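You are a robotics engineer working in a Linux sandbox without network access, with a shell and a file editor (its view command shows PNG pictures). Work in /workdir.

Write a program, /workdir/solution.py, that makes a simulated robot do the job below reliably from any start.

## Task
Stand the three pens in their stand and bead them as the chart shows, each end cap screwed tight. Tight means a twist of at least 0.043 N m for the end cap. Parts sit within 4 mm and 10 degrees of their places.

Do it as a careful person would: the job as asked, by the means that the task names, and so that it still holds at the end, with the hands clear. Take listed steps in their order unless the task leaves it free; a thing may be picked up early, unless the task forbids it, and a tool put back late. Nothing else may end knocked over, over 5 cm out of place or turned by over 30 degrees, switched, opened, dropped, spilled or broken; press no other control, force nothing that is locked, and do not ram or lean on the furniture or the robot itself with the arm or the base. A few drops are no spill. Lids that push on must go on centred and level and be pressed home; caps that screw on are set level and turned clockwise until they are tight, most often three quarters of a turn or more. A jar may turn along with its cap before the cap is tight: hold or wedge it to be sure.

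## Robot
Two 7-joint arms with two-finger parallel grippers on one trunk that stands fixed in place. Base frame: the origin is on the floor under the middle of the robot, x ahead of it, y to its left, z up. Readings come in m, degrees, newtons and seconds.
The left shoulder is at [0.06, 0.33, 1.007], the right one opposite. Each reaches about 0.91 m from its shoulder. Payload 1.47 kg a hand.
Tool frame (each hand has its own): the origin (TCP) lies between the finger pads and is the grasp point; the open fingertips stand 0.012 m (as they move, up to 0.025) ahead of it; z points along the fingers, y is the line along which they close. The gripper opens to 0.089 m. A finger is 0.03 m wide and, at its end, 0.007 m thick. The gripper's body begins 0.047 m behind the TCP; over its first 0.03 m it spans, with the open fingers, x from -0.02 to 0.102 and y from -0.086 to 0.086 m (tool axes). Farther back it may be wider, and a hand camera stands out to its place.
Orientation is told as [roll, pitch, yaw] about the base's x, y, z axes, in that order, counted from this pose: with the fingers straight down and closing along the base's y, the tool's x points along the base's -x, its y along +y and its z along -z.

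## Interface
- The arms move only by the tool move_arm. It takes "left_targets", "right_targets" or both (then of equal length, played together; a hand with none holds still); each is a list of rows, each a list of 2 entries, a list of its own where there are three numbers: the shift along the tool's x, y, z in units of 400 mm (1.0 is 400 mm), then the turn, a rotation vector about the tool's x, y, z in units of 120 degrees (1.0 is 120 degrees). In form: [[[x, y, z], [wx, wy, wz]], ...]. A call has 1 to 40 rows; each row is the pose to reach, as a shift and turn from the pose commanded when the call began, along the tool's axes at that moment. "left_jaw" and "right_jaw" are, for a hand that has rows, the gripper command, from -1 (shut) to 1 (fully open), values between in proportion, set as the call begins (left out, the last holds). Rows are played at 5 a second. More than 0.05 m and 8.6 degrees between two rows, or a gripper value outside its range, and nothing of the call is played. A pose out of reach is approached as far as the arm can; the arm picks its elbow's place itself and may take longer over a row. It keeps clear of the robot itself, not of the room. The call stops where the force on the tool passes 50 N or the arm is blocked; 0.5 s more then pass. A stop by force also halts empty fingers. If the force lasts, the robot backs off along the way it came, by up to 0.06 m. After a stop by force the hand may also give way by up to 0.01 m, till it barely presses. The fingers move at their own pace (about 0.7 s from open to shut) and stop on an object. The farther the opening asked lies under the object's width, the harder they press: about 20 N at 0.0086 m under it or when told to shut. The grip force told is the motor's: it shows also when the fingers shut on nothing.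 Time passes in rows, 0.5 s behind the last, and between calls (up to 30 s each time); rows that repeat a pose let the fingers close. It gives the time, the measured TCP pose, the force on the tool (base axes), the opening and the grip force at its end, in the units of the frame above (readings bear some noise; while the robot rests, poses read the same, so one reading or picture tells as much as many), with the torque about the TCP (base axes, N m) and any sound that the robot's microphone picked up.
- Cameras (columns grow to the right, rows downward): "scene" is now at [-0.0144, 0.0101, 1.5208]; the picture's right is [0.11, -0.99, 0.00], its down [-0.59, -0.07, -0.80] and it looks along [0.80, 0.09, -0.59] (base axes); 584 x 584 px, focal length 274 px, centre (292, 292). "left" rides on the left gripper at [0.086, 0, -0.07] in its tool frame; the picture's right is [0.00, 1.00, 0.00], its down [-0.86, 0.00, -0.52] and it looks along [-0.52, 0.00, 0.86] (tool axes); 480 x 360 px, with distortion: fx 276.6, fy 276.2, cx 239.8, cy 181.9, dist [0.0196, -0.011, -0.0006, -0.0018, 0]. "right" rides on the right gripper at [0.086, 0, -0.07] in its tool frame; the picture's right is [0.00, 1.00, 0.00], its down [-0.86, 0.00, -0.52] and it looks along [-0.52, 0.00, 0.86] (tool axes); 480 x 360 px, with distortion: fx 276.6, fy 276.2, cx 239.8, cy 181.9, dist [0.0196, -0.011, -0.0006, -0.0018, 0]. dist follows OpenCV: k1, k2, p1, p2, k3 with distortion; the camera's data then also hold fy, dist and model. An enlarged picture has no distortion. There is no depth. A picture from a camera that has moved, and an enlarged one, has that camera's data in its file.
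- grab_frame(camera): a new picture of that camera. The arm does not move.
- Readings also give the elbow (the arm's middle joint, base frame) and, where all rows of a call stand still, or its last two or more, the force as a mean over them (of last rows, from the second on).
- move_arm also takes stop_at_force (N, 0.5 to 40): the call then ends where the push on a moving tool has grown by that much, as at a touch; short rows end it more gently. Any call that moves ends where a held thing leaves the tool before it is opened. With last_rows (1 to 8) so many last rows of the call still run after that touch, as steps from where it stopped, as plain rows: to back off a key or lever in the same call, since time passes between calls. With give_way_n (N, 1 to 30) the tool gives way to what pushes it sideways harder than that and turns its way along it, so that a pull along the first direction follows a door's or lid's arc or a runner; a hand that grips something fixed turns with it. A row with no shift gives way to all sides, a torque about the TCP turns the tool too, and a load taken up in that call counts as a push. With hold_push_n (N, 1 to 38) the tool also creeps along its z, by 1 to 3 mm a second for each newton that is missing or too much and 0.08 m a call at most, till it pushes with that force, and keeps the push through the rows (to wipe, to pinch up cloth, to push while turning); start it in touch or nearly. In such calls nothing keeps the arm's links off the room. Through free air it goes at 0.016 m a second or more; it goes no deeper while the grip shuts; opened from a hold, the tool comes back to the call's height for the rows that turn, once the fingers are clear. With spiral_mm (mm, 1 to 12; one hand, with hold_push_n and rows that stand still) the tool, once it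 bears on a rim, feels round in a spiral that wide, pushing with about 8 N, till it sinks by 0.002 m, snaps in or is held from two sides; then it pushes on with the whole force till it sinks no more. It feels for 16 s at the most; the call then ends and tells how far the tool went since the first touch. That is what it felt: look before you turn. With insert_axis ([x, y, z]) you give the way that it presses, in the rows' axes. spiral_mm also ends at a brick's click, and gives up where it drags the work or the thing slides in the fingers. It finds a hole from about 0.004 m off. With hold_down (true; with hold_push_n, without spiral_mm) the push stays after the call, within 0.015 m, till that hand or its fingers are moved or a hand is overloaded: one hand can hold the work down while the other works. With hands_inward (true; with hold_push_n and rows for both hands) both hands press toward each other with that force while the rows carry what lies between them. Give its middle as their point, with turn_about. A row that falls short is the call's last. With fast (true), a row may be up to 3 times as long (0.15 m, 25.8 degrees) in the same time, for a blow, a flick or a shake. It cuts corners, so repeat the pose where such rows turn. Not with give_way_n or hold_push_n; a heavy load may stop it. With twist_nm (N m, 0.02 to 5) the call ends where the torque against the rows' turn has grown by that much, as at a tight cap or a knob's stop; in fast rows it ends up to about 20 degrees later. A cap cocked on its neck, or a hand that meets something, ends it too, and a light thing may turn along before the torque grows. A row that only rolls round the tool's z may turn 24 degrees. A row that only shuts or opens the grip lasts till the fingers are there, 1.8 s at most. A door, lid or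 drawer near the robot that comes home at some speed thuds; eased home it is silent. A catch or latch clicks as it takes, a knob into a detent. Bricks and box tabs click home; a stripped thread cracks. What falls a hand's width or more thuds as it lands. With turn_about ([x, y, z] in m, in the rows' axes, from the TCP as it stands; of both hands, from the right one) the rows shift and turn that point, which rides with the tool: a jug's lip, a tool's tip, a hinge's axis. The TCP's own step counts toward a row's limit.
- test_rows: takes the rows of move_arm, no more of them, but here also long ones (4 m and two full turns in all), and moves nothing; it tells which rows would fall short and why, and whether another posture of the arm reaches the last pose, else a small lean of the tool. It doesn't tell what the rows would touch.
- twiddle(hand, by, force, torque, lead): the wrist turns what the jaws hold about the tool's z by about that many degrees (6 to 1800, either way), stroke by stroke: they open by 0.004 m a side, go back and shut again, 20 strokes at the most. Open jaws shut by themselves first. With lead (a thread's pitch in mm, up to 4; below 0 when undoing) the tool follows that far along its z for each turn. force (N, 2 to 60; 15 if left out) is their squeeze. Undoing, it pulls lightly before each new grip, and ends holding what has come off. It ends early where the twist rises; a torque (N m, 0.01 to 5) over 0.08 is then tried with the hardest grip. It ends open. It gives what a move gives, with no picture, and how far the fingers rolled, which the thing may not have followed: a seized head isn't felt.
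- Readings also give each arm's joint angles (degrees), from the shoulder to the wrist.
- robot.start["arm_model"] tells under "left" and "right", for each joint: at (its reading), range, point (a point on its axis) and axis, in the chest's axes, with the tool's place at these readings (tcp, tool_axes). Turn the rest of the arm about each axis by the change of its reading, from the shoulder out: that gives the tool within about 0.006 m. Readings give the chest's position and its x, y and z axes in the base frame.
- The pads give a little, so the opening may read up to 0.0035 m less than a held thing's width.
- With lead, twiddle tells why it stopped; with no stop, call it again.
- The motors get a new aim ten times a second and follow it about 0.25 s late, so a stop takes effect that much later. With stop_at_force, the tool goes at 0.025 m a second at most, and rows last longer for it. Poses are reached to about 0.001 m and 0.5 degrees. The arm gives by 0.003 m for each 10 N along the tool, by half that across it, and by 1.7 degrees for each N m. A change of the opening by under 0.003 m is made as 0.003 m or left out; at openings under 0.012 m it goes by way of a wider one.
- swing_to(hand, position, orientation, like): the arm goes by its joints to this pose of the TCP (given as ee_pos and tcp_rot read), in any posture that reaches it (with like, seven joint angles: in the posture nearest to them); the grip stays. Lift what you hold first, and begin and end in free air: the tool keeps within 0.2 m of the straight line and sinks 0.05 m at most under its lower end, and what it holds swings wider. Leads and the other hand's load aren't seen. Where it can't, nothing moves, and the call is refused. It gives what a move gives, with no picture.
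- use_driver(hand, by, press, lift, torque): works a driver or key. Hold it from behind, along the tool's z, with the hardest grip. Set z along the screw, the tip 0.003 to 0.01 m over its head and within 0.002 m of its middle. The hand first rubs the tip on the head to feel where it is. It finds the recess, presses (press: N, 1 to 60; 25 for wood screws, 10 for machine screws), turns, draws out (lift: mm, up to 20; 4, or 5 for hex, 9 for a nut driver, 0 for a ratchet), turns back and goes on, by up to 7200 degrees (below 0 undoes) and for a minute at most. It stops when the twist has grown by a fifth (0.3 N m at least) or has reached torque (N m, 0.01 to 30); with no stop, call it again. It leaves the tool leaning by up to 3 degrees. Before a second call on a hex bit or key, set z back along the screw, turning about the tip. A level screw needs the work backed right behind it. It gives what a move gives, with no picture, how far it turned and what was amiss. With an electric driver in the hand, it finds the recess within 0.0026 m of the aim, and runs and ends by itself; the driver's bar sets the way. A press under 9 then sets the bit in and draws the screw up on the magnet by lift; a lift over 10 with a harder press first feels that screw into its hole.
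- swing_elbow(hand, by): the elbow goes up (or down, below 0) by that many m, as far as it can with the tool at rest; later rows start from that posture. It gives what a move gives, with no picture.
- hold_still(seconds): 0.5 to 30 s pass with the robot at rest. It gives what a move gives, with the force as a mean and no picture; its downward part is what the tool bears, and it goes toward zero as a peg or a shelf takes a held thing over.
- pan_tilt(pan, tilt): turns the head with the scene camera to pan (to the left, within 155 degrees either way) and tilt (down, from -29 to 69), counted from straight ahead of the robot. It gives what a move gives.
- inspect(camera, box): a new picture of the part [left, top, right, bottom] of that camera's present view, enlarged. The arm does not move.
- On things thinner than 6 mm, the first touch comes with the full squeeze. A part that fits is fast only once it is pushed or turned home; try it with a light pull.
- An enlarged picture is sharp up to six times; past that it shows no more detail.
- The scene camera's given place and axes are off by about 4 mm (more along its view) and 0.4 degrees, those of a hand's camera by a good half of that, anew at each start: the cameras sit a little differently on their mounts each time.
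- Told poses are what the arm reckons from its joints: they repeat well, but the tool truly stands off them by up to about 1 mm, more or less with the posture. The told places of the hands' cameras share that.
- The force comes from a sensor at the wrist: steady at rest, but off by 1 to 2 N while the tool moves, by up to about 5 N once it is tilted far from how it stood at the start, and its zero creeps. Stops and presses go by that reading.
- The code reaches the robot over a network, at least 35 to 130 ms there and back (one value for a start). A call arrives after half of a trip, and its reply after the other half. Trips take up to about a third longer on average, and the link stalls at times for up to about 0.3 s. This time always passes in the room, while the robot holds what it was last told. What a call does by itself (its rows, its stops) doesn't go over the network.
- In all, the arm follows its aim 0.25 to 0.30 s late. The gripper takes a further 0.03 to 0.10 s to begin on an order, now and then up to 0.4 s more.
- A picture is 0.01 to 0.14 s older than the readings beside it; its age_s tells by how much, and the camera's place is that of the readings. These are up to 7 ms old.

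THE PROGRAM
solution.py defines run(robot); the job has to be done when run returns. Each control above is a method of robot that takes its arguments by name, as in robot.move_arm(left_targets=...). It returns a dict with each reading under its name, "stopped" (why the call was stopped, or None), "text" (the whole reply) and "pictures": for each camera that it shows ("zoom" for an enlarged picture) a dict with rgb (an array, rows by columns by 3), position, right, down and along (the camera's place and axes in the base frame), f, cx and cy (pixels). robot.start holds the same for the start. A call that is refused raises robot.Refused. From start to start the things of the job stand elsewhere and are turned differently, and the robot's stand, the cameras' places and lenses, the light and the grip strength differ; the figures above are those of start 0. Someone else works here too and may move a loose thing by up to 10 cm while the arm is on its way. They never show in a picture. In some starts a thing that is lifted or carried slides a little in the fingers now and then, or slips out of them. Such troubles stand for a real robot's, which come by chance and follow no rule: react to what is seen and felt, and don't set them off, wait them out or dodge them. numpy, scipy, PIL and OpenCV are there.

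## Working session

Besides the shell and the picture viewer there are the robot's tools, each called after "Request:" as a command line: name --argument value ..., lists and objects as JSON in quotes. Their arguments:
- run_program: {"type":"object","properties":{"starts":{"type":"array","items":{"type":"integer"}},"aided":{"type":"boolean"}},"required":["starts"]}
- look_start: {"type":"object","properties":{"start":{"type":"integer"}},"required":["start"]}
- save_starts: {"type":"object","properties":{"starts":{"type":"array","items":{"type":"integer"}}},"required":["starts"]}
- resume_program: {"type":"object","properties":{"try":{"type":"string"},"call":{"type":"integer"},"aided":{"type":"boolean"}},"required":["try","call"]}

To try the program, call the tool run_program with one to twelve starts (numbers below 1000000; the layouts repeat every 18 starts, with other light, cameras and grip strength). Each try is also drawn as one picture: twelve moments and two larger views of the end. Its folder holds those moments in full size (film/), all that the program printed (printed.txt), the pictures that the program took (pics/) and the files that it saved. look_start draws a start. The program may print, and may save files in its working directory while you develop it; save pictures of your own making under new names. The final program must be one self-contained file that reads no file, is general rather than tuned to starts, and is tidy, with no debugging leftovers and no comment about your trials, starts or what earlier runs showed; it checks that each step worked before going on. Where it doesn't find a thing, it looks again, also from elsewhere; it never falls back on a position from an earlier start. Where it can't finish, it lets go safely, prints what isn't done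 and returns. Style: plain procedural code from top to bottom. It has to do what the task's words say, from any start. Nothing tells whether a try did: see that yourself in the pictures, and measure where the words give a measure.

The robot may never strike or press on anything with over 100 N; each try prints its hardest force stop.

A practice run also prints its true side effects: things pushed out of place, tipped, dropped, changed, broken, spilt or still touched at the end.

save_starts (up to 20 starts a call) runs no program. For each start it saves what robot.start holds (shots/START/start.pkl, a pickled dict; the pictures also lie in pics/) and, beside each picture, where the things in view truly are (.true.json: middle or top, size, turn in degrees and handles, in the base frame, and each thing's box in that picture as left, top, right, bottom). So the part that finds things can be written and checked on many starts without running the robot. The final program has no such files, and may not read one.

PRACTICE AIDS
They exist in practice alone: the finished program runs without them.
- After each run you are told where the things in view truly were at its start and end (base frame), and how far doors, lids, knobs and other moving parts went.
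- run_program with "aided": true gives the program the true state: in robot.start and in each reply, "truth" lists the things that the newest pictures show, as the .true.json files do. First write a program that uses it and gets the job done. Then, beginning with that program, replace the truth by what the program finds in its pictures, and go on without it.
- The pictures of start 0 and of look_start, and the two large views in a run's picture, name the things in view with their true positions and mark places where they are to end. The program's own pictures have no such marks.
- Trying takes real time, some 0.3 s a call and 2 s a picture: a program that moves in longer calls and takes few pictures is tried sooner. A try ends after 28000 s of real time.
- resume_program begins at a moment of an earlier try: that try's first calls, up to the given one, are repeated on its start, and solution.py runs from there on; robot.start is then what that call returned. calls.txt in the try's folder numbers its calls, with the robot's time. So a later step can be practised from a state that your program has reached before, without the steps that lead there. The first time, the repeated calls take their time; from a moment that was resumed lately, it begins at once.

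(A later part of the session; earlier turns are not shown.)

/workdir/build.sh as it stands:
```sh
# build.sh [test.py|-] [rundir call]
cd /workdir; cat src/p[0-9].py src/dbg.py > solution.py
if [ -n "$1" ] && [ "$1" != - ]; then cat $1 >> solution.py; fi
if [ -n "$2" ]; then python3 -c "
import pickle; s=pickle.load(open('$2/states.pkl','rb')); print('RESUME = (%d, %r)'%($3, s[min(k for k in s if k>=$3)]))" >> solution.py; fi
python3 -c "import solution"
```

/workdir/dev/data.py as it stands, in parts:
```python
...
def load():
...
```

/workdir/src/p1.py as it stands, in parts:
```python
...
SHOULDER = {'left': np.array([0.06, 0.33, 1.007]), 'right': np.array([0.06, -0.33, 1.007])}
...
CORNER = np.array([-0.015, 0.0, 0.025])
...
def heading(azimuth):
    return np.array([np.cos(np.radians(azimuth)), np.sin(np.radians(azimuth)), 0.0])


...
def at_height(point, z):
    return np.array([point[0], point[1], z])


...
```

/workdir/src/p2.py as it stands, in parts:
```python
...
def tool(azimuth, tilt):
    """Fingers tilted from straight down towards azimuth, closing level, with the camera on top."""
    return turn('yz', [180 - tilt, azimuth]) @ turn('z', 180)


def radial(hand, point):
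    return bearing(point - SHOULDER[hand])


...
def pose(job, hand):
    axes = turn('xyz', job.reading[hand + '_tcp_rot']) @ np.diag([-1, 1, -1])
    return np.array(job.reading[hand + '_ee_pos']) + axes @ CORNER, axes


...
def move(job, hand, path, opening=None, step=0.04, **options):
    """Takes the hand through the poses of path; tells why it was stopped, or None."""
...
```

Request:
run_program --starts '[36,40,45]' --aided true

```text
start 36: the program ran to its end; ended at 186 s after 128 calls; force stops 0; side effects: pen spacer gold is still touched; picture: runs/023_start36/film.png
truly, at the start (base frame, m): pen stand middle [0.798, 0.082, 0.771], turned -90.0 degrees; pink pen middle [0.753, 0.362, 0.771], turned 0.0 degrees; pink round bead middle [0.753, -0.263, 0.758], turned 171.0 degrees; gold spacer bead middle [0.58, 0.356, 0.754], turned -146.0 degrees; white cube bead middle [0.621, -0.233, 0.757], turned -90.0 degrees; gold spacer bead middle [0.623, -0.092, 0.754], turned 70.0 degrees; pink round bead middle [0.58, 0.432, 0.758], turned 97.0 degrees; teal pen middle [0.797, 0.362, 0.771], turned 0.0 degrees; gold spacer bead middle [0.672, -0.081, 0.754], turned -6.0 degrees; teal round bead middle [0.662, 0.261, 0.758], turned 120.0 degrees; yellow cube bead middle [0.673, -0.233, 0.757], turned -90.0 degrees; white round bead middle [0.64, -0.059, 0.758], turned -6.0 degrees; gold spacer bead middle [0.673, -0.133, 0.754], turned -90.0 degrees; purple pen middle [0.709, 0.362, 0.771], turned 0.0 degrees; purple round bead middle [0.673, -0.183, 0.758], turned -90.0 degrees; blue barrel bead middle [0.621, -0.183, 0.762], turned -90.0 degrees
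truly, at the end (base frame, m): pen stand middle [0.797, 0.082, 0.771], turned -90.0 degrees; pink pen middle [0.795, 0.145, 0.833], turned -35.0 degrees; pink round bead middle [0.794, 0.145, 0.846], turned -171.0 degrees; gold spacer bead middle [0.58, 0.356, 0.754], turned -146.0 degrees; pink round bead middle [0.58, 0.432, 0.758], turned 97.0 degrees; teal pen middle [0.797, 0.08, 0.833], turned -41.0 degrees; teal round bead middle [0.662, 0.261, 0.758], turned 120.0 degrees; gold spacer bead middle [0.698, 0.078, 0.996], turned -42.0 degrees; purple pen middle [0.797, 0.017, 0.833], turned -45.0 degrees; purple round bead middle [0.673, -0.183, 0.758], turned -90.0 degrees; white round bead middle [0.662, 0.327, 0.758], turned 101.0 degrees; end cap middle [0.704, 0.173, 0.757], turned -137.0 degrees; end cap middle [0.719, 0.061, 0.757], turned -103.0 degrees; end cap middle [0.625, -0.015, 0.757], turned 140.0 degrees; pen bead board middle [0.713, 0.082, 0.745], turned -90.0 degrees; pen rest middle [0.752, 0.392, 0.761], turned -90.0 degrees
183 s: the right hand did not get to its place (None)
184 s: the right hand did not get to its place (None)
184 s: the right hand did not get to its place (None)
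186 s: the right hand did not get to its place (None)
done [(1, False), (0, False), (0, False)]

start 40: the program ran to its end; ended at 253 s after 185 calls; force stops 0; side effects: pen cube white is still touched; picture: runs/023_start40/film.png
truly, at the start (base frame, m): pen stand middle [0.807, 0.021, 0.771], turned -90.0 degrees; pink pen middle [0.761, 0.302, 0.771], turned 0.0 degrees; pink round bead middle [0.726, -0.237, 0.758], turned -168.0 degrees; gold spacer bead middle [0.566, 0.401, 0.747], turned -89.0 degrees; white cube bead middle [0.631, -0.294, 0.757], turned -90.0 degrees; gold spacer bead middle [0.631, -0.084, 0.754], turned -60.0 degrees; pink round bead middle [0.546, 0.16, 0.748], turned -62.0 degrees; teal pen middle [0.805, 0.302, 0.771], turned 0.0 degrees; gold spacer bead middle [0.711, -0.122, 0.754], turned -40.0 degrees; teal round bead middle [0.622, 0.402, 0.758], turned 70.0 degrees; yellow cube bead middle [0.683, -0.294, 0.757], turned -90.0 degrees; white round bead middle [0.816, -0.164, 0.758], turned 22.0 degrees; gold spacer bead middle [0.633, -0.132, 0.754], turned 127.0 degrees; purple pen middle [0.717, 0.301, 0.771], turned 0.0 degrees; purple round bead middle [0.683, -0.244, 0.758], turned -90.0 degrees; blue barrel bead middle [0.631, -0.244, 0.762], turned -90.0 degrees
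truly, at the end (base frame, m): pen stand middle [0.811, 0.025, 0.771], turned -90.0 degrees; pink pen middle [0.811, 0.09, 0.833], turned -30.0 degrees; pink round bead middle [0.812, 0.089, 0.846], turned -161.0 degrees; gold spacer bead middle [0.566, 0.401, 0.747], turned -89.0 degrees; white cube bead middle [0.723, 0.058, 0.984], turned -65.0 degrees; gold spacer bead middle [0.631, -0.084, 0.754], turned -60.0 degrees; pink round bead middle [0.546, 0.16, 0.748], turned -62.0 degrees; teal pen middle [0.809, 0.026, 0.833], turned -30.0 degrees; gold spacer bead middle [0.812, 0.09, 0.859], turned -55.0 degrees; teal round bead middle [0.622, 0.402, 0.758], turned 70.0 degrees; yellow cube bead middle [0.683, -0.294, 0.757], turned -90.0 degrees; white round bead middle [0.816, -0.164, 0.758], turned 22.0 degrees; gold spacer bead middle [0.633, -0.132, 0.754], turned 127.0 degrees; purple pen middle [0.81, -0.042, 0.833], turned -47.0 degrees; purple round bead middle [0.683, -0.244, 0.758], turned -90.0 degrees; blue barrel bead middle [0.631, -0.244, 0.762], turned -90.0 degrees
115 s: the left hand did not get to its place (None)
117 s: the left hand did not get to its place (None)
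252 s: the right hand did not get to its place (None)
253 s: the right hand did not get to its place (None)
done [(2, False), (0, False), (0, False)]

start 45: the program ran to its end; ended at 305 s after 207 calls; force stops 0; side effects: pen round pink is still touched; picture: runs/023_start45/film.png
truly, at the start (base frame, m): pen stand middle [0.803, -0.124, 0.771], turned 173.0 degrees; pink pen middle [0.753, 0.212, 0.771], turned 0.0 degrees; pink round bead middle [0.772, -0.34, 0.758], turned -91.0 degrees; gold spacer bead middle [0.568, 0.181, 0.754], turned -127.0 degrees; white cube bead middle [0.621, -0.383, 0.757], turned -90.0 degrees; gold spacer bead middle [0.623, -0.183, 0.754], turned -130.0 degrees; pink round bead middle [0.576, 0.363, 0.748], turned 72.0 degrees; teal pen middle [0.797, 0.212, 0.771], turned 0.0 degrees; gold spacer bead middle [0.75, -0.224, 0.754], turned -40.0 degrees; teal round bead middle [0.664, 0.142, 0.758], turned -153.0 degrees; yellow cube bead middle [0.673, -0.383, 0.757], turned -90.0 degrees; white round bead middle [0.621, -0.273, 0.758], turned -59.0 degrees; gold spacer bead middle [0.75, -0.276, 0.754], turned 35.0 degrees; purple pen middle [0.709, 0.212, 0.771], turned 0.0 degrees; purple round bead middle [0.673, -0.333, 0.758], turned -90.0 degrees; blue barrel bead middle [0.621, -0.333, 0.762], turned -90.0 degrees
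truly, at the end (base frame, m): pen stand middle [0.678, -0.102, 0.771], turned 173.0 degrees; pink pen middle [0.745, -0.109, 0.833], turned -77.0 degrees; pink round bead middle [0.772, -0.34, 0.758], turned -91.0 degrees; gold spacer bead middle [0.568, 0.181, 0.754], turned -127.0 degrees; white cube bead middle [0.621, -0.383, 0.757], turned -90.0 degrees; gold spacer bead middle [0.623, -0.183, 0.754], turned -130.0 degrees; pink round bead middle [0.594, 0.28, 1.035], turned 8.0 degrees; teal pen middle [0.678, -0.102, 0.833], turned -52.0 degrees; gold spacer bead middle [0.75, -0.224, 0.754], turned -40.0 degrees; teal round bead middle [0.664, 0.142, 0.758], turned -153.0 degrees; yellow cube bead middle [0.673, -0.383, 0.757], turned -90.0 degrees; white round bead middle [0.621, -0.273, 0.758], turned -59.0 degrees; gold spacer bead middle [0.75, -0.276, 0.754], turned 35.0 degrees; purple pen middle [0.612, -0.095, 0.833], turned -52.0 degrees; purple round bead middle [0.673, -0.333, 0.758], turned -90.0 degrees; blue barrel bead middle [0.621, -0.333, 0.762], turned -90.0 degrees
56 s: the teal pen did not go into its hole
236 s: the left hand did not get to its place (None)
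271 s: the left hand did not get to its place (None)
305 s: the left hand did not get to its place (None)
done [(0, False), (0, False), (0, False)]
```

```bash
cd /workdir; tail -14 runs/023_start36/log.txt | cut -c1-150; tail -8 runs/023_start36/moves.txt; echo; grep -n -B6 -A1 TROUBLE runs/023_start40/log.txt | cut -c1-150; awk '$2>105 && $2<122' runs/023_start40/moves.txt; tail -5 runs/023_start40/moves.txt; echo; cut -c1-150 runs/023_start45/log.txt; awk '$2>215 && $2<245' runs/023_start45/moves.txt
```

```text
149 #100 stand right [ [795.1  80.4] y90.0 t0 s0.57 c1.00]
154 #104 tip pink 0 [-2.8 -2.4] 0.59
154 #105 held 0.61 [1.1 0.4]
160 #107 lower pink round 0.0324 0.0320 [-0.2  0.2] False [0.2, 0.5, -0.1]
164 #111 top pink round [ [793.6 144.2] y0.0 t0 s0.59 c0.92]
169 #116 examine right gold spacer [gold spacer [ 672.5 -133.2] y0.0 t0 s0.76 c0.85] [ 0.2 -0.5]
169 #116 grasp 0.0033 -38 [ 3.5  0.  -2.8]
175 #119 pick gold spacer 0.0132 None [-0.3 -0.5 -0.2]
178 #121 swing refused
180 #123 stand right [ [795.1  81. ] y90.5 t0 s0.59 c1.00]
183 #124 TROUBLE the right hand did not get to its place (None)
184 #125 TROUBLE the right hand did not get to its place (None)
184 #126 TROUBLE the right hand did not get to its place (None)
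186 #127 TROUBLE the right hand did not get to its place (None)
#119 175 move_ right [ 0.662 -0.13   0.777] q[ 46  56  -9  91  96 -37 -45] e[ 0.25 -0.14  1.13] F[-0.1, 0.2, -0.2] w0.0132
#120 176 move_ right [ 0.663 -0.129  0.807] q[ 44  52  -7  91  99 -39 -50] e[ 0.25 -0.15  1.15] F[0.0, 0.3, -0.5] w0.0132
#121 178 move_ right [ 0.663 -0.13   1.028] q[ 32  36   7  72 120 -56 -94] e[ 0.24 -0.21  1.21] F[0.0, 0.2, -0.5] w0.0132
#122 180 move_ right [0.675 0.014 1.028] q[  12   44   42   58  134  -44 -154] e[ 0.28 -0.25  1.19] F[0.2, 0.3, -0.4] w0.0132
#124 183 move_ right [0.691 0.075 1.005] q[  27   62   44   27  125  -51 -158] e[ 0.29 -0.17  1.11] F[0.3, 0.5, -0.3] w0.0132
#125 184 move_ right [0.692 0.075 1.008] q[  27   62   46   26  124  -52 -158] e[ 0.29 -0.17  1.11] F[-0.2, 0.2, -0.4] w0.0132
#126 184 move_ right [0.692 0.074 1.011] q[  27   62   47   26  123  -52 -158] e[ 0.29 -0.17  1.11] F[0.1, 0.2, -0.2] w0.0132
#127 186 move_ right [0.689 0.073 1.019] q[  27   62   50   24  120  -54 -159] e[ 0.29 -0.17  1.11] F[0.1, 0.3, -0.3] w0.0132

17-86 #64 insert 0.005 0.0006 True [-0.5, -2.2, 3.0]
18-96 #71 pen pink [ [762. 298.] y270.0 t0 s0.60 c0.69]
19-102 #74 pick pink pen 0.0109 None [ 0.   0.  -0.3]
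20-109 #78 stand left [ [812.2  24.6] y89.5 t0 s0.50 c1.00]
21-   #81 stopped: stopped in row 1 (left hand): the force on the tool changed by as much as was asked; the commanded pose now lies on the row's line,
22-114 #81 insert 0.005 0.0110 True [-0.9, -0.8, 2.6]
23:115 #82 TROUBLE the left hand did not get to its place (None)
24:117 #83 TROUBLE the left hand did not get to its place (None)
25-119 #84 swing refused
--
55-238 #174 examine right white round [white cube [ 629.7 -294.6] y0.0 t0 s0.81 c0.97] [-7.2 -4. ]
56-238 #174 bore 0.33 (0, 0)
57-238 #174 grasp 0.0035 -4 [ 5.9  0.  -4.6]
58-242 #177 pick white cube 0.0149 None [0.3 0.4 0.6]
59-247 #179 swing refused
60-250 #181 stand right [ [810.   24.6] y90.0 t0 s0.68 c1.00]
61:252 #182 TROUBLE the right hand did not get to its place (None)
62:253 #183 TROUBLE the right hand did not get to its place (None)
#76 107 move_ left [0.633 0.353 1.058] q[  3  -7  -4 131  16   9 -19] e[0.08 0.33 1.3 ] F[-0.3, -1.0, 1.0] w0.0109
#77 109 swing left [0.683 0.076 1.058] q[ 40  12 -18 110  11  12  -8] e[0.15 0.27 1.28] F[0.2, -1.1, 1.1] w0.0109
#79 112 move_ left [0.794 0.096 0.853] q[  6  58  19  93   6 -40 -20] e[0.33 0.28 1.12] F[-0.3, -1.1, 2.0] w0.0109
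#81 114 move_ left [0.794 0.095 0.826] q[  7  62  18  90   5 -42 -20] e[0.34 0.28 1.1 ] F[-0.9, -0.8, 2.6] w0.0109
#82 115 move_ left [0.794 0.095 0.825] q[  6  63  18  90   4 -43 -20] e[0.34 0.28 1.09] F[-3.9, -1.0, 9.6] w0.0109
#83 117 move_ left [0.795 0.095 1.047] q[ 11  34  13  97  17 -21 -22] e[0.26 0.28 1.22] F[-0.2, -1.2, 2.1] w0.0109
#84 119 move_ left [0.795 0.094 1.052] q[ 11  33  12  97  18 -20 -22] e[0.26 0.28 1.23] F[-0.1, -1.4, 1.6] w0.0109
#178 244 move_ right [ 0.619 -0.294  0.807] q[  5  32   2 141   8 -45  -3] e[ 0.26 -0.31  1.23] F[0.5, 0.7, 2.9] w0.0149
#179 247 move_ right [ 0.619 -0.295  1.027] q[-66  29  96 122  89 -41 -96] e[ 0.16 -0.43  1.27] F[0.5, 0.9, 2.9] w0.0149
#180 250 move_ right [ 0.684 -0.033  1.027] q[  -7   53   77   69   99  -54 -138] e[ 0.31 -0.31  1.17] F[1.7, 1.7, 2.3] w0.0149
#182 252 move_ right [0.715 0.055 0.993] q[  22   68   71   30   93  -55 -149] e[ 0.3  -0.18  1.1 ] F[1.9, 1.6, 2.5] w0.0149
#183 253 move_ right [0.713 0.054 1.005] q[  23   67   72   26   93  -57 -151] e[ 0.3  -0.18  1.1 ] F[1.9, 1.7, 2.8] w0.0149

14 #13 stand right [ [ 799.3 -125. ] y-7.0 t0 s0.55 c1.00]
20 #19 stand left [ [ 803.3 -123.6] y-6.5 t0 s0.67 c1.00]
23 #22 shifts [-2.  -1.8 -0.3] [-1.1  0.4 -1.8] [-12.7  15.4   0. ]
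23 #23 spot pink [ [752. 216.] y270.0 t0 s0.52 c0.64]
23 #24 spot teal [ [796. 220.] y270.0 t0 s0.47 c0.66]
23 #25 spot purple [ [708. 218.] y270.0 t0 s0.47 c0.59]
23 #32 parts gold spacer [ 750. -279.] 0.71; gold spacer [ 810. -232.] 0.71; gold spacer [ 749. -226.] 0.71; gold spacer [ 620. -183.] 0.66; pink roun
35 #35 pen teal [ [796.5 207. ] y270.0 t0 s0.59 c0.72]
42 #38 pick teal pen 0.0108 None [-0.4  0.  -0.3]
49 #42 stand left [ [ 803.3 -123.3] y-6.5 t0 s0.56 c1.00]
56 #46 insert 0.005 -0.0007 False [3.4, 3.2, 6.0]
56 #46 TROUBLE the teal pen did not go into its hole
58 #47 swing refused
   #50 stopped: stopped in row 5 (left hand): the force on the tool changed by as much as was asked; the commanded pose now lies on the row's line, as
74 #61 parts gold spacer [ 750. -279.] 0.71; gold spacer [ 749. -226.] 0.71; gold spacer [ 810. -232.] 0.71; gold spacer [ 620. -183.] 0.66; pink roun
74 #62 spot pink [ [752. 216.] y270.0 t0 s0.51 c0.65]
74 #63 spot teal [ [796. 214.] y270.0 t0 s0.52 c0.62]
74 #64 spot purple [ [706. 216.] y270.0 t0 s0.48 c0.58]
84 #67 pen teal [ [795.5 207.5] y270.0 t0 s0.59 c0.71]
91 #70 pick teal pen 0.0108 None [-0.2  0.2 -0.4]
98 #74 stand left [ [ 804. -123.] y-6.5 t0 s0.57 c1.00]
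   #78 stopped: stopped in row 5 (left hand): the force on the tool changed by as much as was asked; the commanded pose now lies on the row's line, as
106 #78 insert 0.005 -0.0005 True [5.3, 1.7, 3.3]
110 #81 drag 0.1136 teal right [-0.056  0.021  0.   ]
117 #85 stand right [ [ 801.3 -125. ] y-7.0 t0 s0.56 c1.00]
125 #89 hold right 0.0050 0.0108 15 None
134 #95 stand right [ [ 739.6 -103.9] y-7.0 t0 s0.55 c1.00]
134 #95 drag 0.0240 teal right [-0.06  0.    0.  ]
136 #97 stand right [ [ 738.9 -103.9] y-7.0 t0 s0.57 c1.00]
144 #101 hold right 0.0050 0.0108 18 None
153 #107 stand right [ [ 674.2 -104. ] y-7.0 t0 s0.55 c1.00]
160 #111 pen pink [ [751.5 207. ] y270.0 t0 s0.57 c0.72]
167 #114 pick pink pen 0.0108 None [ 0.   0.3 -0. ]
173 #118 stand left [ [ 678.2 -102. ] y-6.5 t0 s0.55 c1.00]
   #122 stopped: stopped in row 5 (left hand): the force on the tool changed by as much as was asked; the commanded pose now lies on the row's line, a
181 #122 insert 0.005 -0.0002 True [4.4, 2.8, 3.7]
191 #129 pen purple [ [707.5 207. ] y270.0 t0 s0.60 c0.70]
198 #132 pick purple pen 0.0108 None [-0.3 -0.1 -0.7]
205 #136 stand left [ [ 678.9 -102. ] y-6.5 t0 s0.53 c1.00]
   #140 stopped: stopped in row 5 (left hand): the force on the tool changed by as much as was asked; the commanded pose now lies on the row's line, a
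214 #140 insert 0.005 -0.0003 True [5.4, 2.3, 3.8]
222 #148 examine left pink round [pink round [575.5 363. ] y160.0 t90 s0.65 c0.87] [ 5.8 -6.5]
222 #148 bore 1.03 (70, 64)
222 #148 relay 0.0034 -20 60 -15 15 [ 7.5  0.  -4.4] [0.602 0.24  0.75 ]
228 #151 pick pink round 0.0175 None [0.2 0.5 0.1]
233 #153 swing refused
236 #154 TROUBLE the left hand did not get to its place (None)
236 #154 swing refused
251 #168 parts gold spacer [ 750. -279.] 0.72; gold spacer [ 749. -226.] 0.71; gold spacer [ 810. -232.] 0.70; gold spacer [ 620. -183.] 0.65; pink ro
259 #172 examine left pink round [pink round [575.8 361.1] y160.0 t90 s0.65 c0.87] [ 6. -6.]
259 #172 bore 1.03 (70, 48)
259 #172 relay 0.0034 -20 60 -15 15 [ 7.5  0.  -4.4] [0.602 0.24  0.75 ]
265 #175 pick pink round 0.0175 None [-0.2  0.6 -0.1]
269 #177 swing refused
271 #178 TROUBLE the left hand did not get to its place (None)
271 #178 swing refused
286 #192 parts gold spacer [ 750. -279.] 0.71; gold spacer [ 750. -226.] 0.71; gold spacer [ 810. -232.] 0.71; gold spacer [ 620. -183.] 0.65; teal ro
293 #195 examine left pink round [pink round [574.5 361.4] y160.0 t90 s0.64 c0.87] [ 5.5 -6.5]
293 #195 bore 1.03 (70, 168)
293 #195 relay 0.0034 -20 60 -15 15 [ 7.5  0.  -4.4] [0.602 0.24  0.75 ]
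298 #198 pick pink round 0.0175 None [ 0.1  0.6 -0. ]
303 #200 swing refused
305 #201 TROUBLE the left hand did not get to its place (None)
#142 216 move_ left [ 0.599 -0.082  0.819] q[ 35  52   3 114   1 -56  -2] e[0.27 0.18 1.15] F[5.1, 2.5, 2.9] w0.0228
#143 217 move_ left [ 0.566 -0.057  0.834] q[ 35  46   3 125   1 -61  -2] e[0.26 0.19 1.17] F[5.2, 2.6, 2.9] w0.0228
#144 219 move_ left [ 0.566 -0.056  1.022] q[ 34  14   4 132   2 -36  -2] e[0.16 0.26 1.28] F[5.2, 2.5, 2.9] w0.0228
#145 221 swing left [0.561 0.37  1.028] q[ -4 -18   0 148   4   3  -3] e[0.02 0.33 1.3 ] F[2.9, 0.1, 1.6] w0.0228
#146 222 move_ left [0.561 0.369 0.818] q[ -5  21   1 152   0 -40   0] e[0.21 0.34 1.26] F[2.9, 0.2, 1.4] w0.0497
#149 226 move_ left [0.562 0.368 0.78 ] q[-25  43   0 142 -42 -63  -4] e[0.28 0.43 1.19] F[4.4, 1.5, 2.7] w0.0276
#150 227 move_ left [0.562 0.368 0.765] q[-24  46   0 140 -41 -64  -5] e[0.29 0.43 1.17] F[4.6, 1.4, 2.5] w0.0276
#151 228 move_ left [0.562 0.368 0.766] q[-25  46   0 140 -42 -64  -5] e[0.29 0.43 1.17] F[4.9, 1.4, 3.3] w0.0175
#152 230 move_ left [0.562 0.368 0.796] q[-25  40   0 142 -44 -61  -2] e[0.27 0.43 1.2 ] F[4.6, 1.5, 2.2] w0.0175
#153 233 move_ left [0.563 0.368 1.056] q[-31  -2   1 130 -94 -42  65] e[0.1  0.35 1.3 ] F[4.5, 1.5, 2.4] w0.0175
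#154 236 move_ left [0.597 0.281 1.057] q[   6   51   -9   25 -170  -95  170] e[0.32 0.31 1.15] F[0.8, 0.1, 0.5] w0.0175
#155 239 move_ left [0.562 0.367 1.055] q[-11  -2 -19 130 -95 -42  65] e[0.1  0.36 1.3 ] F[4.6, 1.5, 2.5] w0.0175
#156 242 move_ left [0.563 0.366 0.777] q[-10  45 -14 139 -43 -70   6] e[0.3  0.38 1.18] F[4.5, 1.6, 2.4] w0.0175
#157 244 move_ left [0.563 0.366 0.766] q[-10  48 -14 138 -42 -71   5] e[0.31 0.39 1.17] F[4.3, 0.7, 4.3] w0.0175
```

```bash
cd /workdir; cat > dev/x_unw.py <<'E'

def TEST(job):
    R = job.robot; h = 'right'
    def q(): return np.round(job.reading[h+'_joint angles']).astype(int)
    def sw(point, axes, like=True):
        angles = Rotation.from_matrix(axes @ np.diag([-1, 1, -1])).as_euler('xyz', degrees=True)
        k = dict(like=[radial(h, point), 30, 0, 100, 0, 10, 0]) if like else {}
        try:
            t = job.reading['clock']; job.reading = R.swing_to(hand=h, position=(point - axes @ CORNER).tolist(), orientation=angles.tolist(), **k); job.aim[h] = (point, axes)
            print('ok', point.round(2), q(), round(job.reading['clock'] - t, 1)); return True
        except R.Refused as e: print('refused', point.round(2), e); return False
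    print(q())
    job.aim[h] = pose(job, h)
    a = radial(h, job.aim[h][0])
    job.reading = R.swing_elbow(hand=h, by=0.2); print('elbow', q(), job.reading['right_elbow'], job.reading['text'][:200])
    for z, t in ((1.0, 47), (1.08, 47), (1.08, 70), (1.15, 47), (1.15, 70), (1.25, 70)):
        if sw(at_height(SHOULDER[h] + 0.65 * heading(a), z), tool(a, t)): break
    # low poses from the gate and back
    for p, off, t in (((0.66, -0.13, 0.86), -40, 52), ((0.66, -0.13, 0.86), 60, 52), ((0.6, -0.3, 0.86), 90, 52), ((0.6, -0.3, 0.86), -90, 52), ((0.62, -0.2, 0.84), 0, -15), ((0.62, -0.2, 0.84), 170, -15), ((0.62, -0.2, 0.84), 90, 15), ((0.78, -0.25, 0.95), 30, 52)):
        p = np.array(p); a = radial(h, p); gate = at_height(SHOULDER[h] + 0.62 * heading(a), 1.0), tool(a, 47)
        sw(*gate)
        if sw(p, tool(a + off, t)):
            s = move(job, h, [(at_height(p, 0.79), tool(a + off, t))]); print('   down', q(), (pose(job, h)[0] - job.aim[h][0]).round(3)); move(job, h, [(p, tool(a + off, t))]); print('   up', q())
E
sh build.sh dev/x_unw.py runs/023_start36 122
```

```text
(no output)
```

Request:
resume_program --try "023_start36" --call 122

```text
start 36: the program ran to its end; ended at 183 s after 23 calls; force stops 0; side effects: pen spacer gold is still touched; picture: runs/024_start36/film.png
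truly, at the start (base frame, m): pen stand middle [0.798, 0.082, 0.771], turned -90.0 degrees; pink pen middle [0.753, 0.362, 0.771], turned 0.0 degrees; pink round bead middle [0.753, -0.263, 0.758], turned 171.0 degrees; gold spacer bead middle [0.58, 0.356, 0.754], turned -146.0 degrees; white cube bead middle [0.621, -0.233, 0.757], turned -90.0 degrees; gold spacer bead middle [0.623, -0.092, 0.754], turned 70.0 degrees; pink round bead middle [0.58, 0.432, 0.758], turned 97.0 degrees; teal pen middle [0.797, 0.362, 0.771], turned 0.0 degrees; gold spacer bead middle [0.672, -0.081, 0.754], turned -6.0 degrees; teal round bead middle [0.662, 0.261, 0.758], turned 120.0 degrees; yellow cube bead middle [0.673, -0.233, 0.757], turned -90.0 degrees; white round bead middle [0.64, -0.059, 0.758], turned -6.0 degrees; gold spacer bead middle [0.673, -0.133, 0.754], turned -90.0 degrees; purple pen middle [0.709, 0.362, 0.771], turned 0.0 degrees; purple round bead middle [0.673, -0.183, 0.758], turned -90.0 degrees; blue barrel bead middle [0.621, -0.183, 0.762], turned -90.0 degrees
truly, at the end (base frame, m): pen stand middle [0.797, 0.082, 0.771], turned -90.0 degrees; pink pen middle [0.795, 0.145, 0.833], turned -35.0 degrees; pink round bead middle [0.794, 0.145, 0.846], turned -171.0 degrees; gold spacer bead middle [0.58, 0.356, 0.754], turned -146.0 degrees; pink round bead middle [0.58, 0.432, 0.758], turned 97.0 degrees; teal pen middle [0.797, 0.08, 0.833], turned -41.0 degrees; teal round bead middle [0.662, 0.261, 0.758], turned 120.0 degrees; gold spacer bead middle [0.682, 0.017, 1.005], turned -41.0 degrees; purple pen middle [0.797, 0.017, 0.833], turned -45.0 degrees; purple round bead middle [0.673, -0.183, 0.758], turned -90.0 degrees; white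 round bead middle [0.662, 0.327, 0.758], turned 101.0 degrees; end cap middle [0.704, 0.173, 0.757], turned -137.0 degrees; end cap middle [0.719, 0.061, 0.757], turned -103.0 degrees; end cap middle [0.625, -0.015, 0.757], turned 140.0 degrees; pen bead board middle [0.713, 0.082, 0.745], turned -90.0 degrees; pen rest middle [0.752, 0.392, 0.761], turned -90.0 degrees
[  12   44   43   58  134  -44 -154]
elbow [  12   44   43   58  134  -44 -154] [0.2779, -0.249, 1.1919] clock: 181.2
left_ee_pos: [0.538, 0.5269, 1.0286]
left_tcp_rot: [-0.4, 47.1, -157.9]
left_contact_force: [-0.1, -0.7, 0.7]
left_moment: [0.04, 0.08, 0.05]
left_grip_width: 0.0229
left_grip_force: 0.1

refused [ 0.63 -0.01  1.  ] it found no way there; nothing moved
refused [ 0.63 -0.01  1.08] it found no way there; nothing moved
refused [ 0.63 -0.01  1.08] it found no way there; nothing moved
refused [ 0.63 -0.01  1.15] it found no way there; nothing moved
refused [ 0.63 -0.01  1.15] it found no way there; nothing moved
refused [ 0.63 -0.01  1.25] it found no way there; nothing moved
refused [ 0.65 -0.13  1.  ] it found no way there; nothing moved
refused [ 0.66 -0.13  0.86] it found no way there; nothing moved
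refused [ 0.65 -0.13  1.  ] it found no way there; nothing moved
refused [ 0.66 -0.13  0.86] it found no way there; nothing moved
refused [ 0.68 -0.3   1.  ] it found no way there; nothing moved
refused [ 0.6  -0.3   0.86] it found no way there; nothing moved
refused [ 0.68 -0.3   1.  ] it found no way there; nothing moved
refused [ 0.6  -0.3   0.86] it found no way there; nothing moved
refused [ 0.66 -0.19  1.  ] it found no way there; nothing moved
refused [ 0.62 -0.2   0.84] it found no way there; nothing moved
refused [ 0.66 -0.19  1.  ] it found no way there; nothing moved
refused [ 0.62 -0.2   0.84] it found no way there; nothing moved
refused [ 0.66 -0.19  1.  ] it found no way there; nothing moved
refused [ 0.62 -0.2   0.84] it found no way there; nothing moved
refused [ 0.68 -0.26  1.  ] it found no way there; nothing moved
refused [ 0.78 -0.25  0.95] it found no way there; nothing moved
done [(1, False), (0, False), (0, False)]
```

```bash
cd /workdir; cat > dev/arm.py <<'E'
import pickle,numpy as np,cv2,sys
sys.path.insert(0,'/workdir')
from scipy.optimize import least_squares
from scipy.spatial.transform import Rotation as Rot
from solution import tool,radial,CORNER,SHOULDER,heading,at_height
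st=pickle.load(open('/workdir/shots/0/start.pkl','rb')); AM=st['arm_model']; CH=np.array([0,0,1.007])
def fk(h,q):
    m=AM[h]; R=np.eye(3); t=np.zeros(3); pts=[]
    for a,p,ax,qq in zip(m['at'],m['point'],m['axis'],q):
        p=np.array(p); ax=np.array(ax)/np.linalg.norm(ax)
        pts.append(R@p+t+CH)
        Ri=cv2.Rodrigues(ax*np.radians(qq-a))[0]
        t=R@(p-Ri@p)+t; R=R@Ri
    return R@np.array(m['tcp'])+t+CH, R@np.array(m['tool_axes']).T, np.array(pts)
def ik(h,point,R,q0=None):
    p=point-R@CORNER
    rg=np.array(AM[h]['range']); s=1 if h=='right' else -1
    if q0 is None: q0=np.array([s*radial(h,point),30,0,100,0,10,0])
    def f(q):
        P,Rr,_=fk(h,q)
        return np.r_[(P-p)*1000,Rot.from_matrix(Rr@R.T).as_rotvec()*300,(q-q0)*.01]
    s=least_squares(f,q0,bounds=(rg[:,0]+2,rg[:,1]-2))
    return s.x
def path(h,a,b):
    a,b=np.array(a,float),np.array(b,float)
    P=np.array([fk(h,a+(b-a)*s)[0] for s in np.linspace(0,1,21)]); Z=np.array([fk(h,a+(b-a)*s)[1][:,2] for s in np.linspace(0,1,21)])
    d=P[-1]-P[0]; u=np.clip((P-P[0])@d/(d@d+1e-9),0,1); dev=np.linalg.norm(P-P[0]-u[:,None]*d,axis=1).max()
    return dict(dev=round(dev,3),sink=round(min(P[0,2],P[-1,2])-P[:,2].min(),3),tilt=np.degrees(np.arccos(-Z[::4,2])).round(),to=b.round())
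E
python3 - <<'E'
import sys; sys.path.insert(0,'/workdir/dev')
from arm import *
h='right'; a=[12,44,43,58,134,-44,-154]
for z,t in ((1.0,47),(1.25,70)):
    p=np.array([0.63,-0.01,z]); print(path(h,a,ik(h,p,tool(radial(h,p),t))))
p=np.array([0.68,0.01,1.0]); b=ik(h,p,tool(radial(h,p),47))
for a in ([32,36,7,72,120,-56,-94],[-66,29,96,122,89,-41,-96],[44,52,-7,91,99,-39,-50],[5,32,2,141,8,-45,-3]): print(path(h,a,b))
E
grep -h -B1 swing runs/023_start*/moves.txt | grep -v '^--' | awk '{print}' | sed 's/ e\[.*//' | awk 'NR%2==1{a=$0} NR%2==0{print a " -> " $0}' | cut -c1-170 | head -50
```

```text
{'dev': np.float64(0.128), 'sink': np.float64(0.0), 'tilt': array([46., 60., 71., 71., 62., 47.]), 'to': array([ 29.,   8.,  -0., 119.,  -0.,   5.,  -0.])}
{'dev': np.float64(0.095), 'sink': np.float64(0.0), 'tilt': array([46., 64., 80., 85., 80., 70.]), 'to': array([ 29.,  -5.,  -0., 111.,  -0.,   4.,  -0.])}
{'dev': np.float64(0.148), 'sink': np.float64(0.0), 'tilt': array([52., 69., 76., 74., 63., 47.]), 'to': array([ 29.,  18.,  -0., 106.,  -0.,   9.,  -0.])}
{'dev': np.float64(0.061), 'sink': np.float64(0.005), 'tilt': array([51., 57., 60., 58., 53., 47.]), 'to': array([ 29.,  18.,  -0., 106.,  -0.,   9.,  -0.])}
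{'dev': np.float64(0.064), 'sink': np.float64(0.0), 'tilt': array([52., 56., 58., 57., 53., 47.]), 'to': array([ 29.,  18.,  -0., 106.,  -0.,   9.,  -0.])}
{'dev': np.float64(0.044), 'sink': np.float64(0.0), 'tilt': array([52., 51., 50., 49., 48., 47.]), 'to': array([ 29.,  18.,  -0., 106.,  -0.,   9.,  -0.])}
#1 2 move_ left [0.352 0.604 1.025] q[-53 -15   8 123   2  72 135] -> #2 6 swing left [0.537 0.526 1.028] q[-29 -16   8 146  12   3  -9]
#3 7 move_ right [ 0.44  -0.144  1.025] q[  83  -18  -50  118  -14   74 -142] -> #4 11 swing right [ 0.567 -0.37   1.028] q[-10 -17   7 147   9   3  -7]
#11 16 swing right [0.672 0.004 1.028] q[ 19  18  10 107 -10   9   8] -> #12 19 move_ right [0.672 0.005 1.028] q[ 19  18  10 107 -11   9   8]
#16 22 swing right [ 0.567 -0.37   1.028] q[-10 -17   7 147  10   3  -8] -> #17 24 swing left [0.666 0.124 1.028] q[ 40   8 -21 120  12   5  -9]
#18 26 move_ left [0.666 0.126 1.028] q[ 40   8 -20 120  13   5 -10] -> #22 30 swing left [0.537 0.527 1.028] q[-29 -15   9 146  12   3  -9]
#35 39 swing left [0.664 0.359 1.028] q[ -8   1   5 128  -1   3   1] -> #42 54 move_ left [0.58  0.4   1.058] q[-19 -17  14 140  30  11 -29]
#43 56 swing left [0.667 0.126 1.058] q[ -4   6  23 118  -8   9   6] -> #52 70 move_ left [0.74  0.04  1.023] q[ 36  31 -19 107 -15 -27  21]
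#53 72 swing left [0.752 0.361 1.028] q[  8  17 -10 108  12   8  -9] -> #60 86 move_ left [0.667 0.4   1.058] q[ -8   0   2 124  15  10 -17]
#61 88 swing left [0.666 0.125 1.058] q[ 42   6 -24 118   7  10  -5] -> #70 101 move_ left [0.738 0.101 1.023] q[  2  28  24 112  16 -30 -23]
#71 102 swing left [0.712 0.356 1.028] q[-21  10  18 118 -13   6  10] -> #78 116 move_ left [0.623 0.401 1.058] q[-42 -10  36 131  35  11 -33]
#79 119 swing left [0.666 0.125 1.058] q[ 42   6 -23 118   8  10  -6] -> #88 132 move_ left [0.736 0.16  1.022] q[ -5  25  26 117  15 -32 -22]
#89 134 swing left [0.537 0.528 1.028] q[-30 -15   9 146  12   3  -9] -> #90 136 swing right [ 0.746 -0.265  1.028] q[ 16  16 -11 109  11   8  -8]
#98 146 move_ right [ 0.741 -0.265  1.027] q[-11  16  18 114   5  -1 -11] -> #99 149 swing right [0.676 0.013 1.028] q[ 35  19  -6 105   6   9  -5]
#112 166 move_ right [0.733 0.113 1.028] q[ 42  39 -11  78   2  12   7] -> #113 168 swing right [ 0.665 -0.135  1.028] q[ 40   7 -21 121  11   5  -9]
#1 3 swing left [0.537 0.527 1.028] q[-28 -15   8 146  11   3  -8] -> #2 7 swing right [ 0.567 -0.37   1.028] q[-10 -17   7 147  11   3  -8]
#9 11 swing right [ 0.67  -0.024  1.027] q[ 41  15 -14 110  13   8 -10] -> #10 13 move_ right [ 0.669 -0.025  1.028] q[ 40  15 -13 110  14   8 -11]
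#14 17 swing right [ 0.568 -0.369  1.028] q[-10 -17   8 147  13   3 -10] -> #15 19 swing left [0.679 0.074 1.028] q[ 37  13 -14 113  13   8 -10]
#16 21 move_ left [0.68  0.074 1.028] q[ 37  13 -14 113  13   8 -10] -> #20 24 swing left [0.538 0.527 1.028] q[-28 -15   7 146  11   3  -9]
#33 34 swing left [0.678 0.299 1.028] q[ 28   4 -25 125   7   4  -6] -> #40 47 move_ left [0.59  0.354 1.058] q[  8 -16 -10 140   8   8 -13]
#41 49 swing left [0.681 0.073 1.058] q[ 40  12 -18 110  11  12  -8] -> #50 61 move_ left [ 0.753 -0.013  1.023] q[ 19  36  12  97  13 -24 -18]
#51 63 swing left [0.764 0.304 1.028] q[ -6  19   9 105 -10   9   7] -> #58 77 move_ left [0.677 0.352 1.058] q[-23   1  22 123  13   9 -15]
#59 79 swing left [0.681 0.076 1.057] q[ 40  11 -17 111  11  12  -8] -> #68 91 move_ left [0.754 0.048 1.023] q[ 12  32  15 104  12 -26 -18]
#69 93 swing left [0.72  0.301 1.028] q[ 18  12 -15 116  13   6 -10] -> #76 107 move_ left [0.633 0.353 1.058] q[  3  -7  -4 131  16   9 -19]
#77 109 swing left [0.683 0.076 1.058] q[ 40  12 -18 110  11  12  -8] -> #90 131 move_ left [0.749 0.309 1.018] q[  5  39   6  58 -27  76 -73]
#91 134 swing left [0.537 0.526 1.028] q[-29 -16   8 146  11   3  -8] -> #100 141 swing left [0.724 0.301 1.028] q[ 18  12 -15 115  13   7 -10]
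#107 155 move_ left [0.635 0.352 1.058] q[  2  -6  -3 131  16   9 -19] -> #108 156 swing left [0.684 0.077 1.058] q[ 36  12 -14 110   9  12  -7]
#117 169 move_ left [0.754 0.107 1.023] q[  7  29  15 110  10 -28 -15] -> #118 170 swing left [0.537 0.527 1.028] q[-29 -15   8 146  12   2 -10]
#119 172 swing right [ 0.722 -0.236  1.028] q[ 23  13 -14 114  13   7 -10] -> #127 182 move_ right [ 0.714 -0.239  1.028] q[  4  11   6 119  13  -2 -14]
#128 184 swing right [ 0.687 -0.035  1.028] q[ 36  17 -11 108  12   8 -10] -> #148 206 move_ right [0.745 0.064 1.028] q[ 42  36 -14  83   5  10   5]
#149 207 swing right [ 0.707 -0.123  1.028] q[ 29  15 -11 111  13   7 -10] -> #157 216 move_ right [ 0.701 -0.125  1.027] q[ 12  14   7 116  11  -1 -13]
#158 218 swing right [ 0.685 -0.033  1.028] q[ 37  17 -12 108  11   8  -8] -> #171 233 move_ right [0.744 0.062 1.027] q[ 43  36 -16  84  10  10   2]
#172 235 swing right [ 0.629 -0.291  1.028] q[ 22  -5 -19 135 -10   2   8] -> #1 4 swing left [0.537 0.527 1.028] q[-28 -15   7 146  10   3  -8]
#2 7 swing right [ 0.568 -0.37   1.027] q[ -9 -17   6 147  10   3  -8] -> #9 11 swing right [ 0.682 -0.171  1.028] q[ -6   8  19 120 -15   6  12]
#10 14 move_ right [ 0.682 -0.173  1.028] q[ -6   8  20 120 -14   6  11] -> #14 16 swing right [ 0.567 -0.37   1.028] q[-11 -17   8 147  11   3  -9]
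#15 18 swing left [ 0.682 -0.054  1.027] q[30 24  2 98 -4 11  3] -> #16 20 move_ left [ 0.682 -0.053  1.028] q[30 24  2 98 -4 11  3]
#20 23 swing left [0.537 0.527 1.028] q[-28 -15   7 146  10   3  -8] -> #33 33 swing left [0.749 0.226 1.028] q[ 19  18 -11 107  13   9 -10]
#40 47 move_ left [0.67  0.275 1.057] q[ 10   0  -4 124  12   9 -14] -> #41 49 swing left [ 0.686 -0.054  1.058] q[26 23  6 94 -6 16  5]
#53 71 move_ left [0.747 0.223 1.018] q[ 10  46  13  47 -32  84 -66] -> #54 74 swing left [0.537 0.527 1.028] q[-29 -16   9 146  12   3 -10]
#65 83 swing left [0.748 0.221 1.028] q[ 20  18 -11 106  11   9  -8] -> #72 96 move_ left [0.668 0.278 1.058] q[  7   0  -1 124  16  10 -18]
#73 98 swing left [ 0.685 -0.053  1.058] q[27 22  5 94 -5 16  4] -> #82 112 move_ left [ 0.752 -0.09   1.022] q[ 32  42  -3  86  -5 -19   6]
#83 115 swing left [0.537 0.527 1.028] q[-30 -16   9 146  12   3 -10] -> #84 117 swing right [ 0.671 -0.16   1.028] q[ 36   7 -20 122  12   5  -9]
#86 119 swing right [ 0.746 -0.14   1.022] q[ -5  28  29 113  18 -31 -27] -> #93 132 move_ right [ 0.685 -0.117  1.023] q[ -4  21  32 125  24 -37 -26]
#94 134 swing right [ 0.613 -0.148  1.028] q[ 10  -3   8 133   3   3  -2] -> #96 136 swing right [ 0.609 -0.147  1.027] q[ 10  -3   8 134   2   3  -2]
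#98 138 swing right [ 0.685 -0.122  1.022] q[-16  23  43 126  19 -36 -28] -> #105 151 move_ right [ 0.618 -0.122  1.022] q[-22  13  50 139  18 -41 -20]
#106 153 swing right [ 0.549 -0.151  1.028] q[ 28 -15 -10 145 -13   3  10] -> #108 156 swing right [ 0.567 -0.37   1.029] q[-10 -17   7 147  10   3  -8]
#109 158 swing left [0.705 0.223 1.028] q[ 28  10 -18 117  14   6 -11] -> #116 172 move_ left [0.624 0.277 1.058] q[ 18  -8 -12 133  10   8 -13]
#117 173 swing left [ 0.561 -0.026  1.058] q[ 29   0   6 124   1   9  -1] -> #126 186 move_ left [ 0.725 -0.05   1.023] q[  -5   42   37   80   62   34 -102]
#127 189 swing left [0.658 0.224 1.028] q[ 11   2  -1 128  -1   4   0] -> #134 203 move_ left [0.581 0.279 1.058] q[  0 -17   7 141  23   9 -24]
#135 205 swing left [ 0.566 -0.021  1.058] q[ 30   1   4 124  -1   9   1] -> #144 219 move_ left [ 0.566 -0.056  1.022] q[ 34  14   4 132   2 -36  -2]
#145 221 swing left [0.561 0.37  1.028] q[ -4 -18   0 148   4   3  -3] -> #160 248 move_ left [0.526 0.381 1.025] q[-13  -4 -22 140 -90 -44  53]
```

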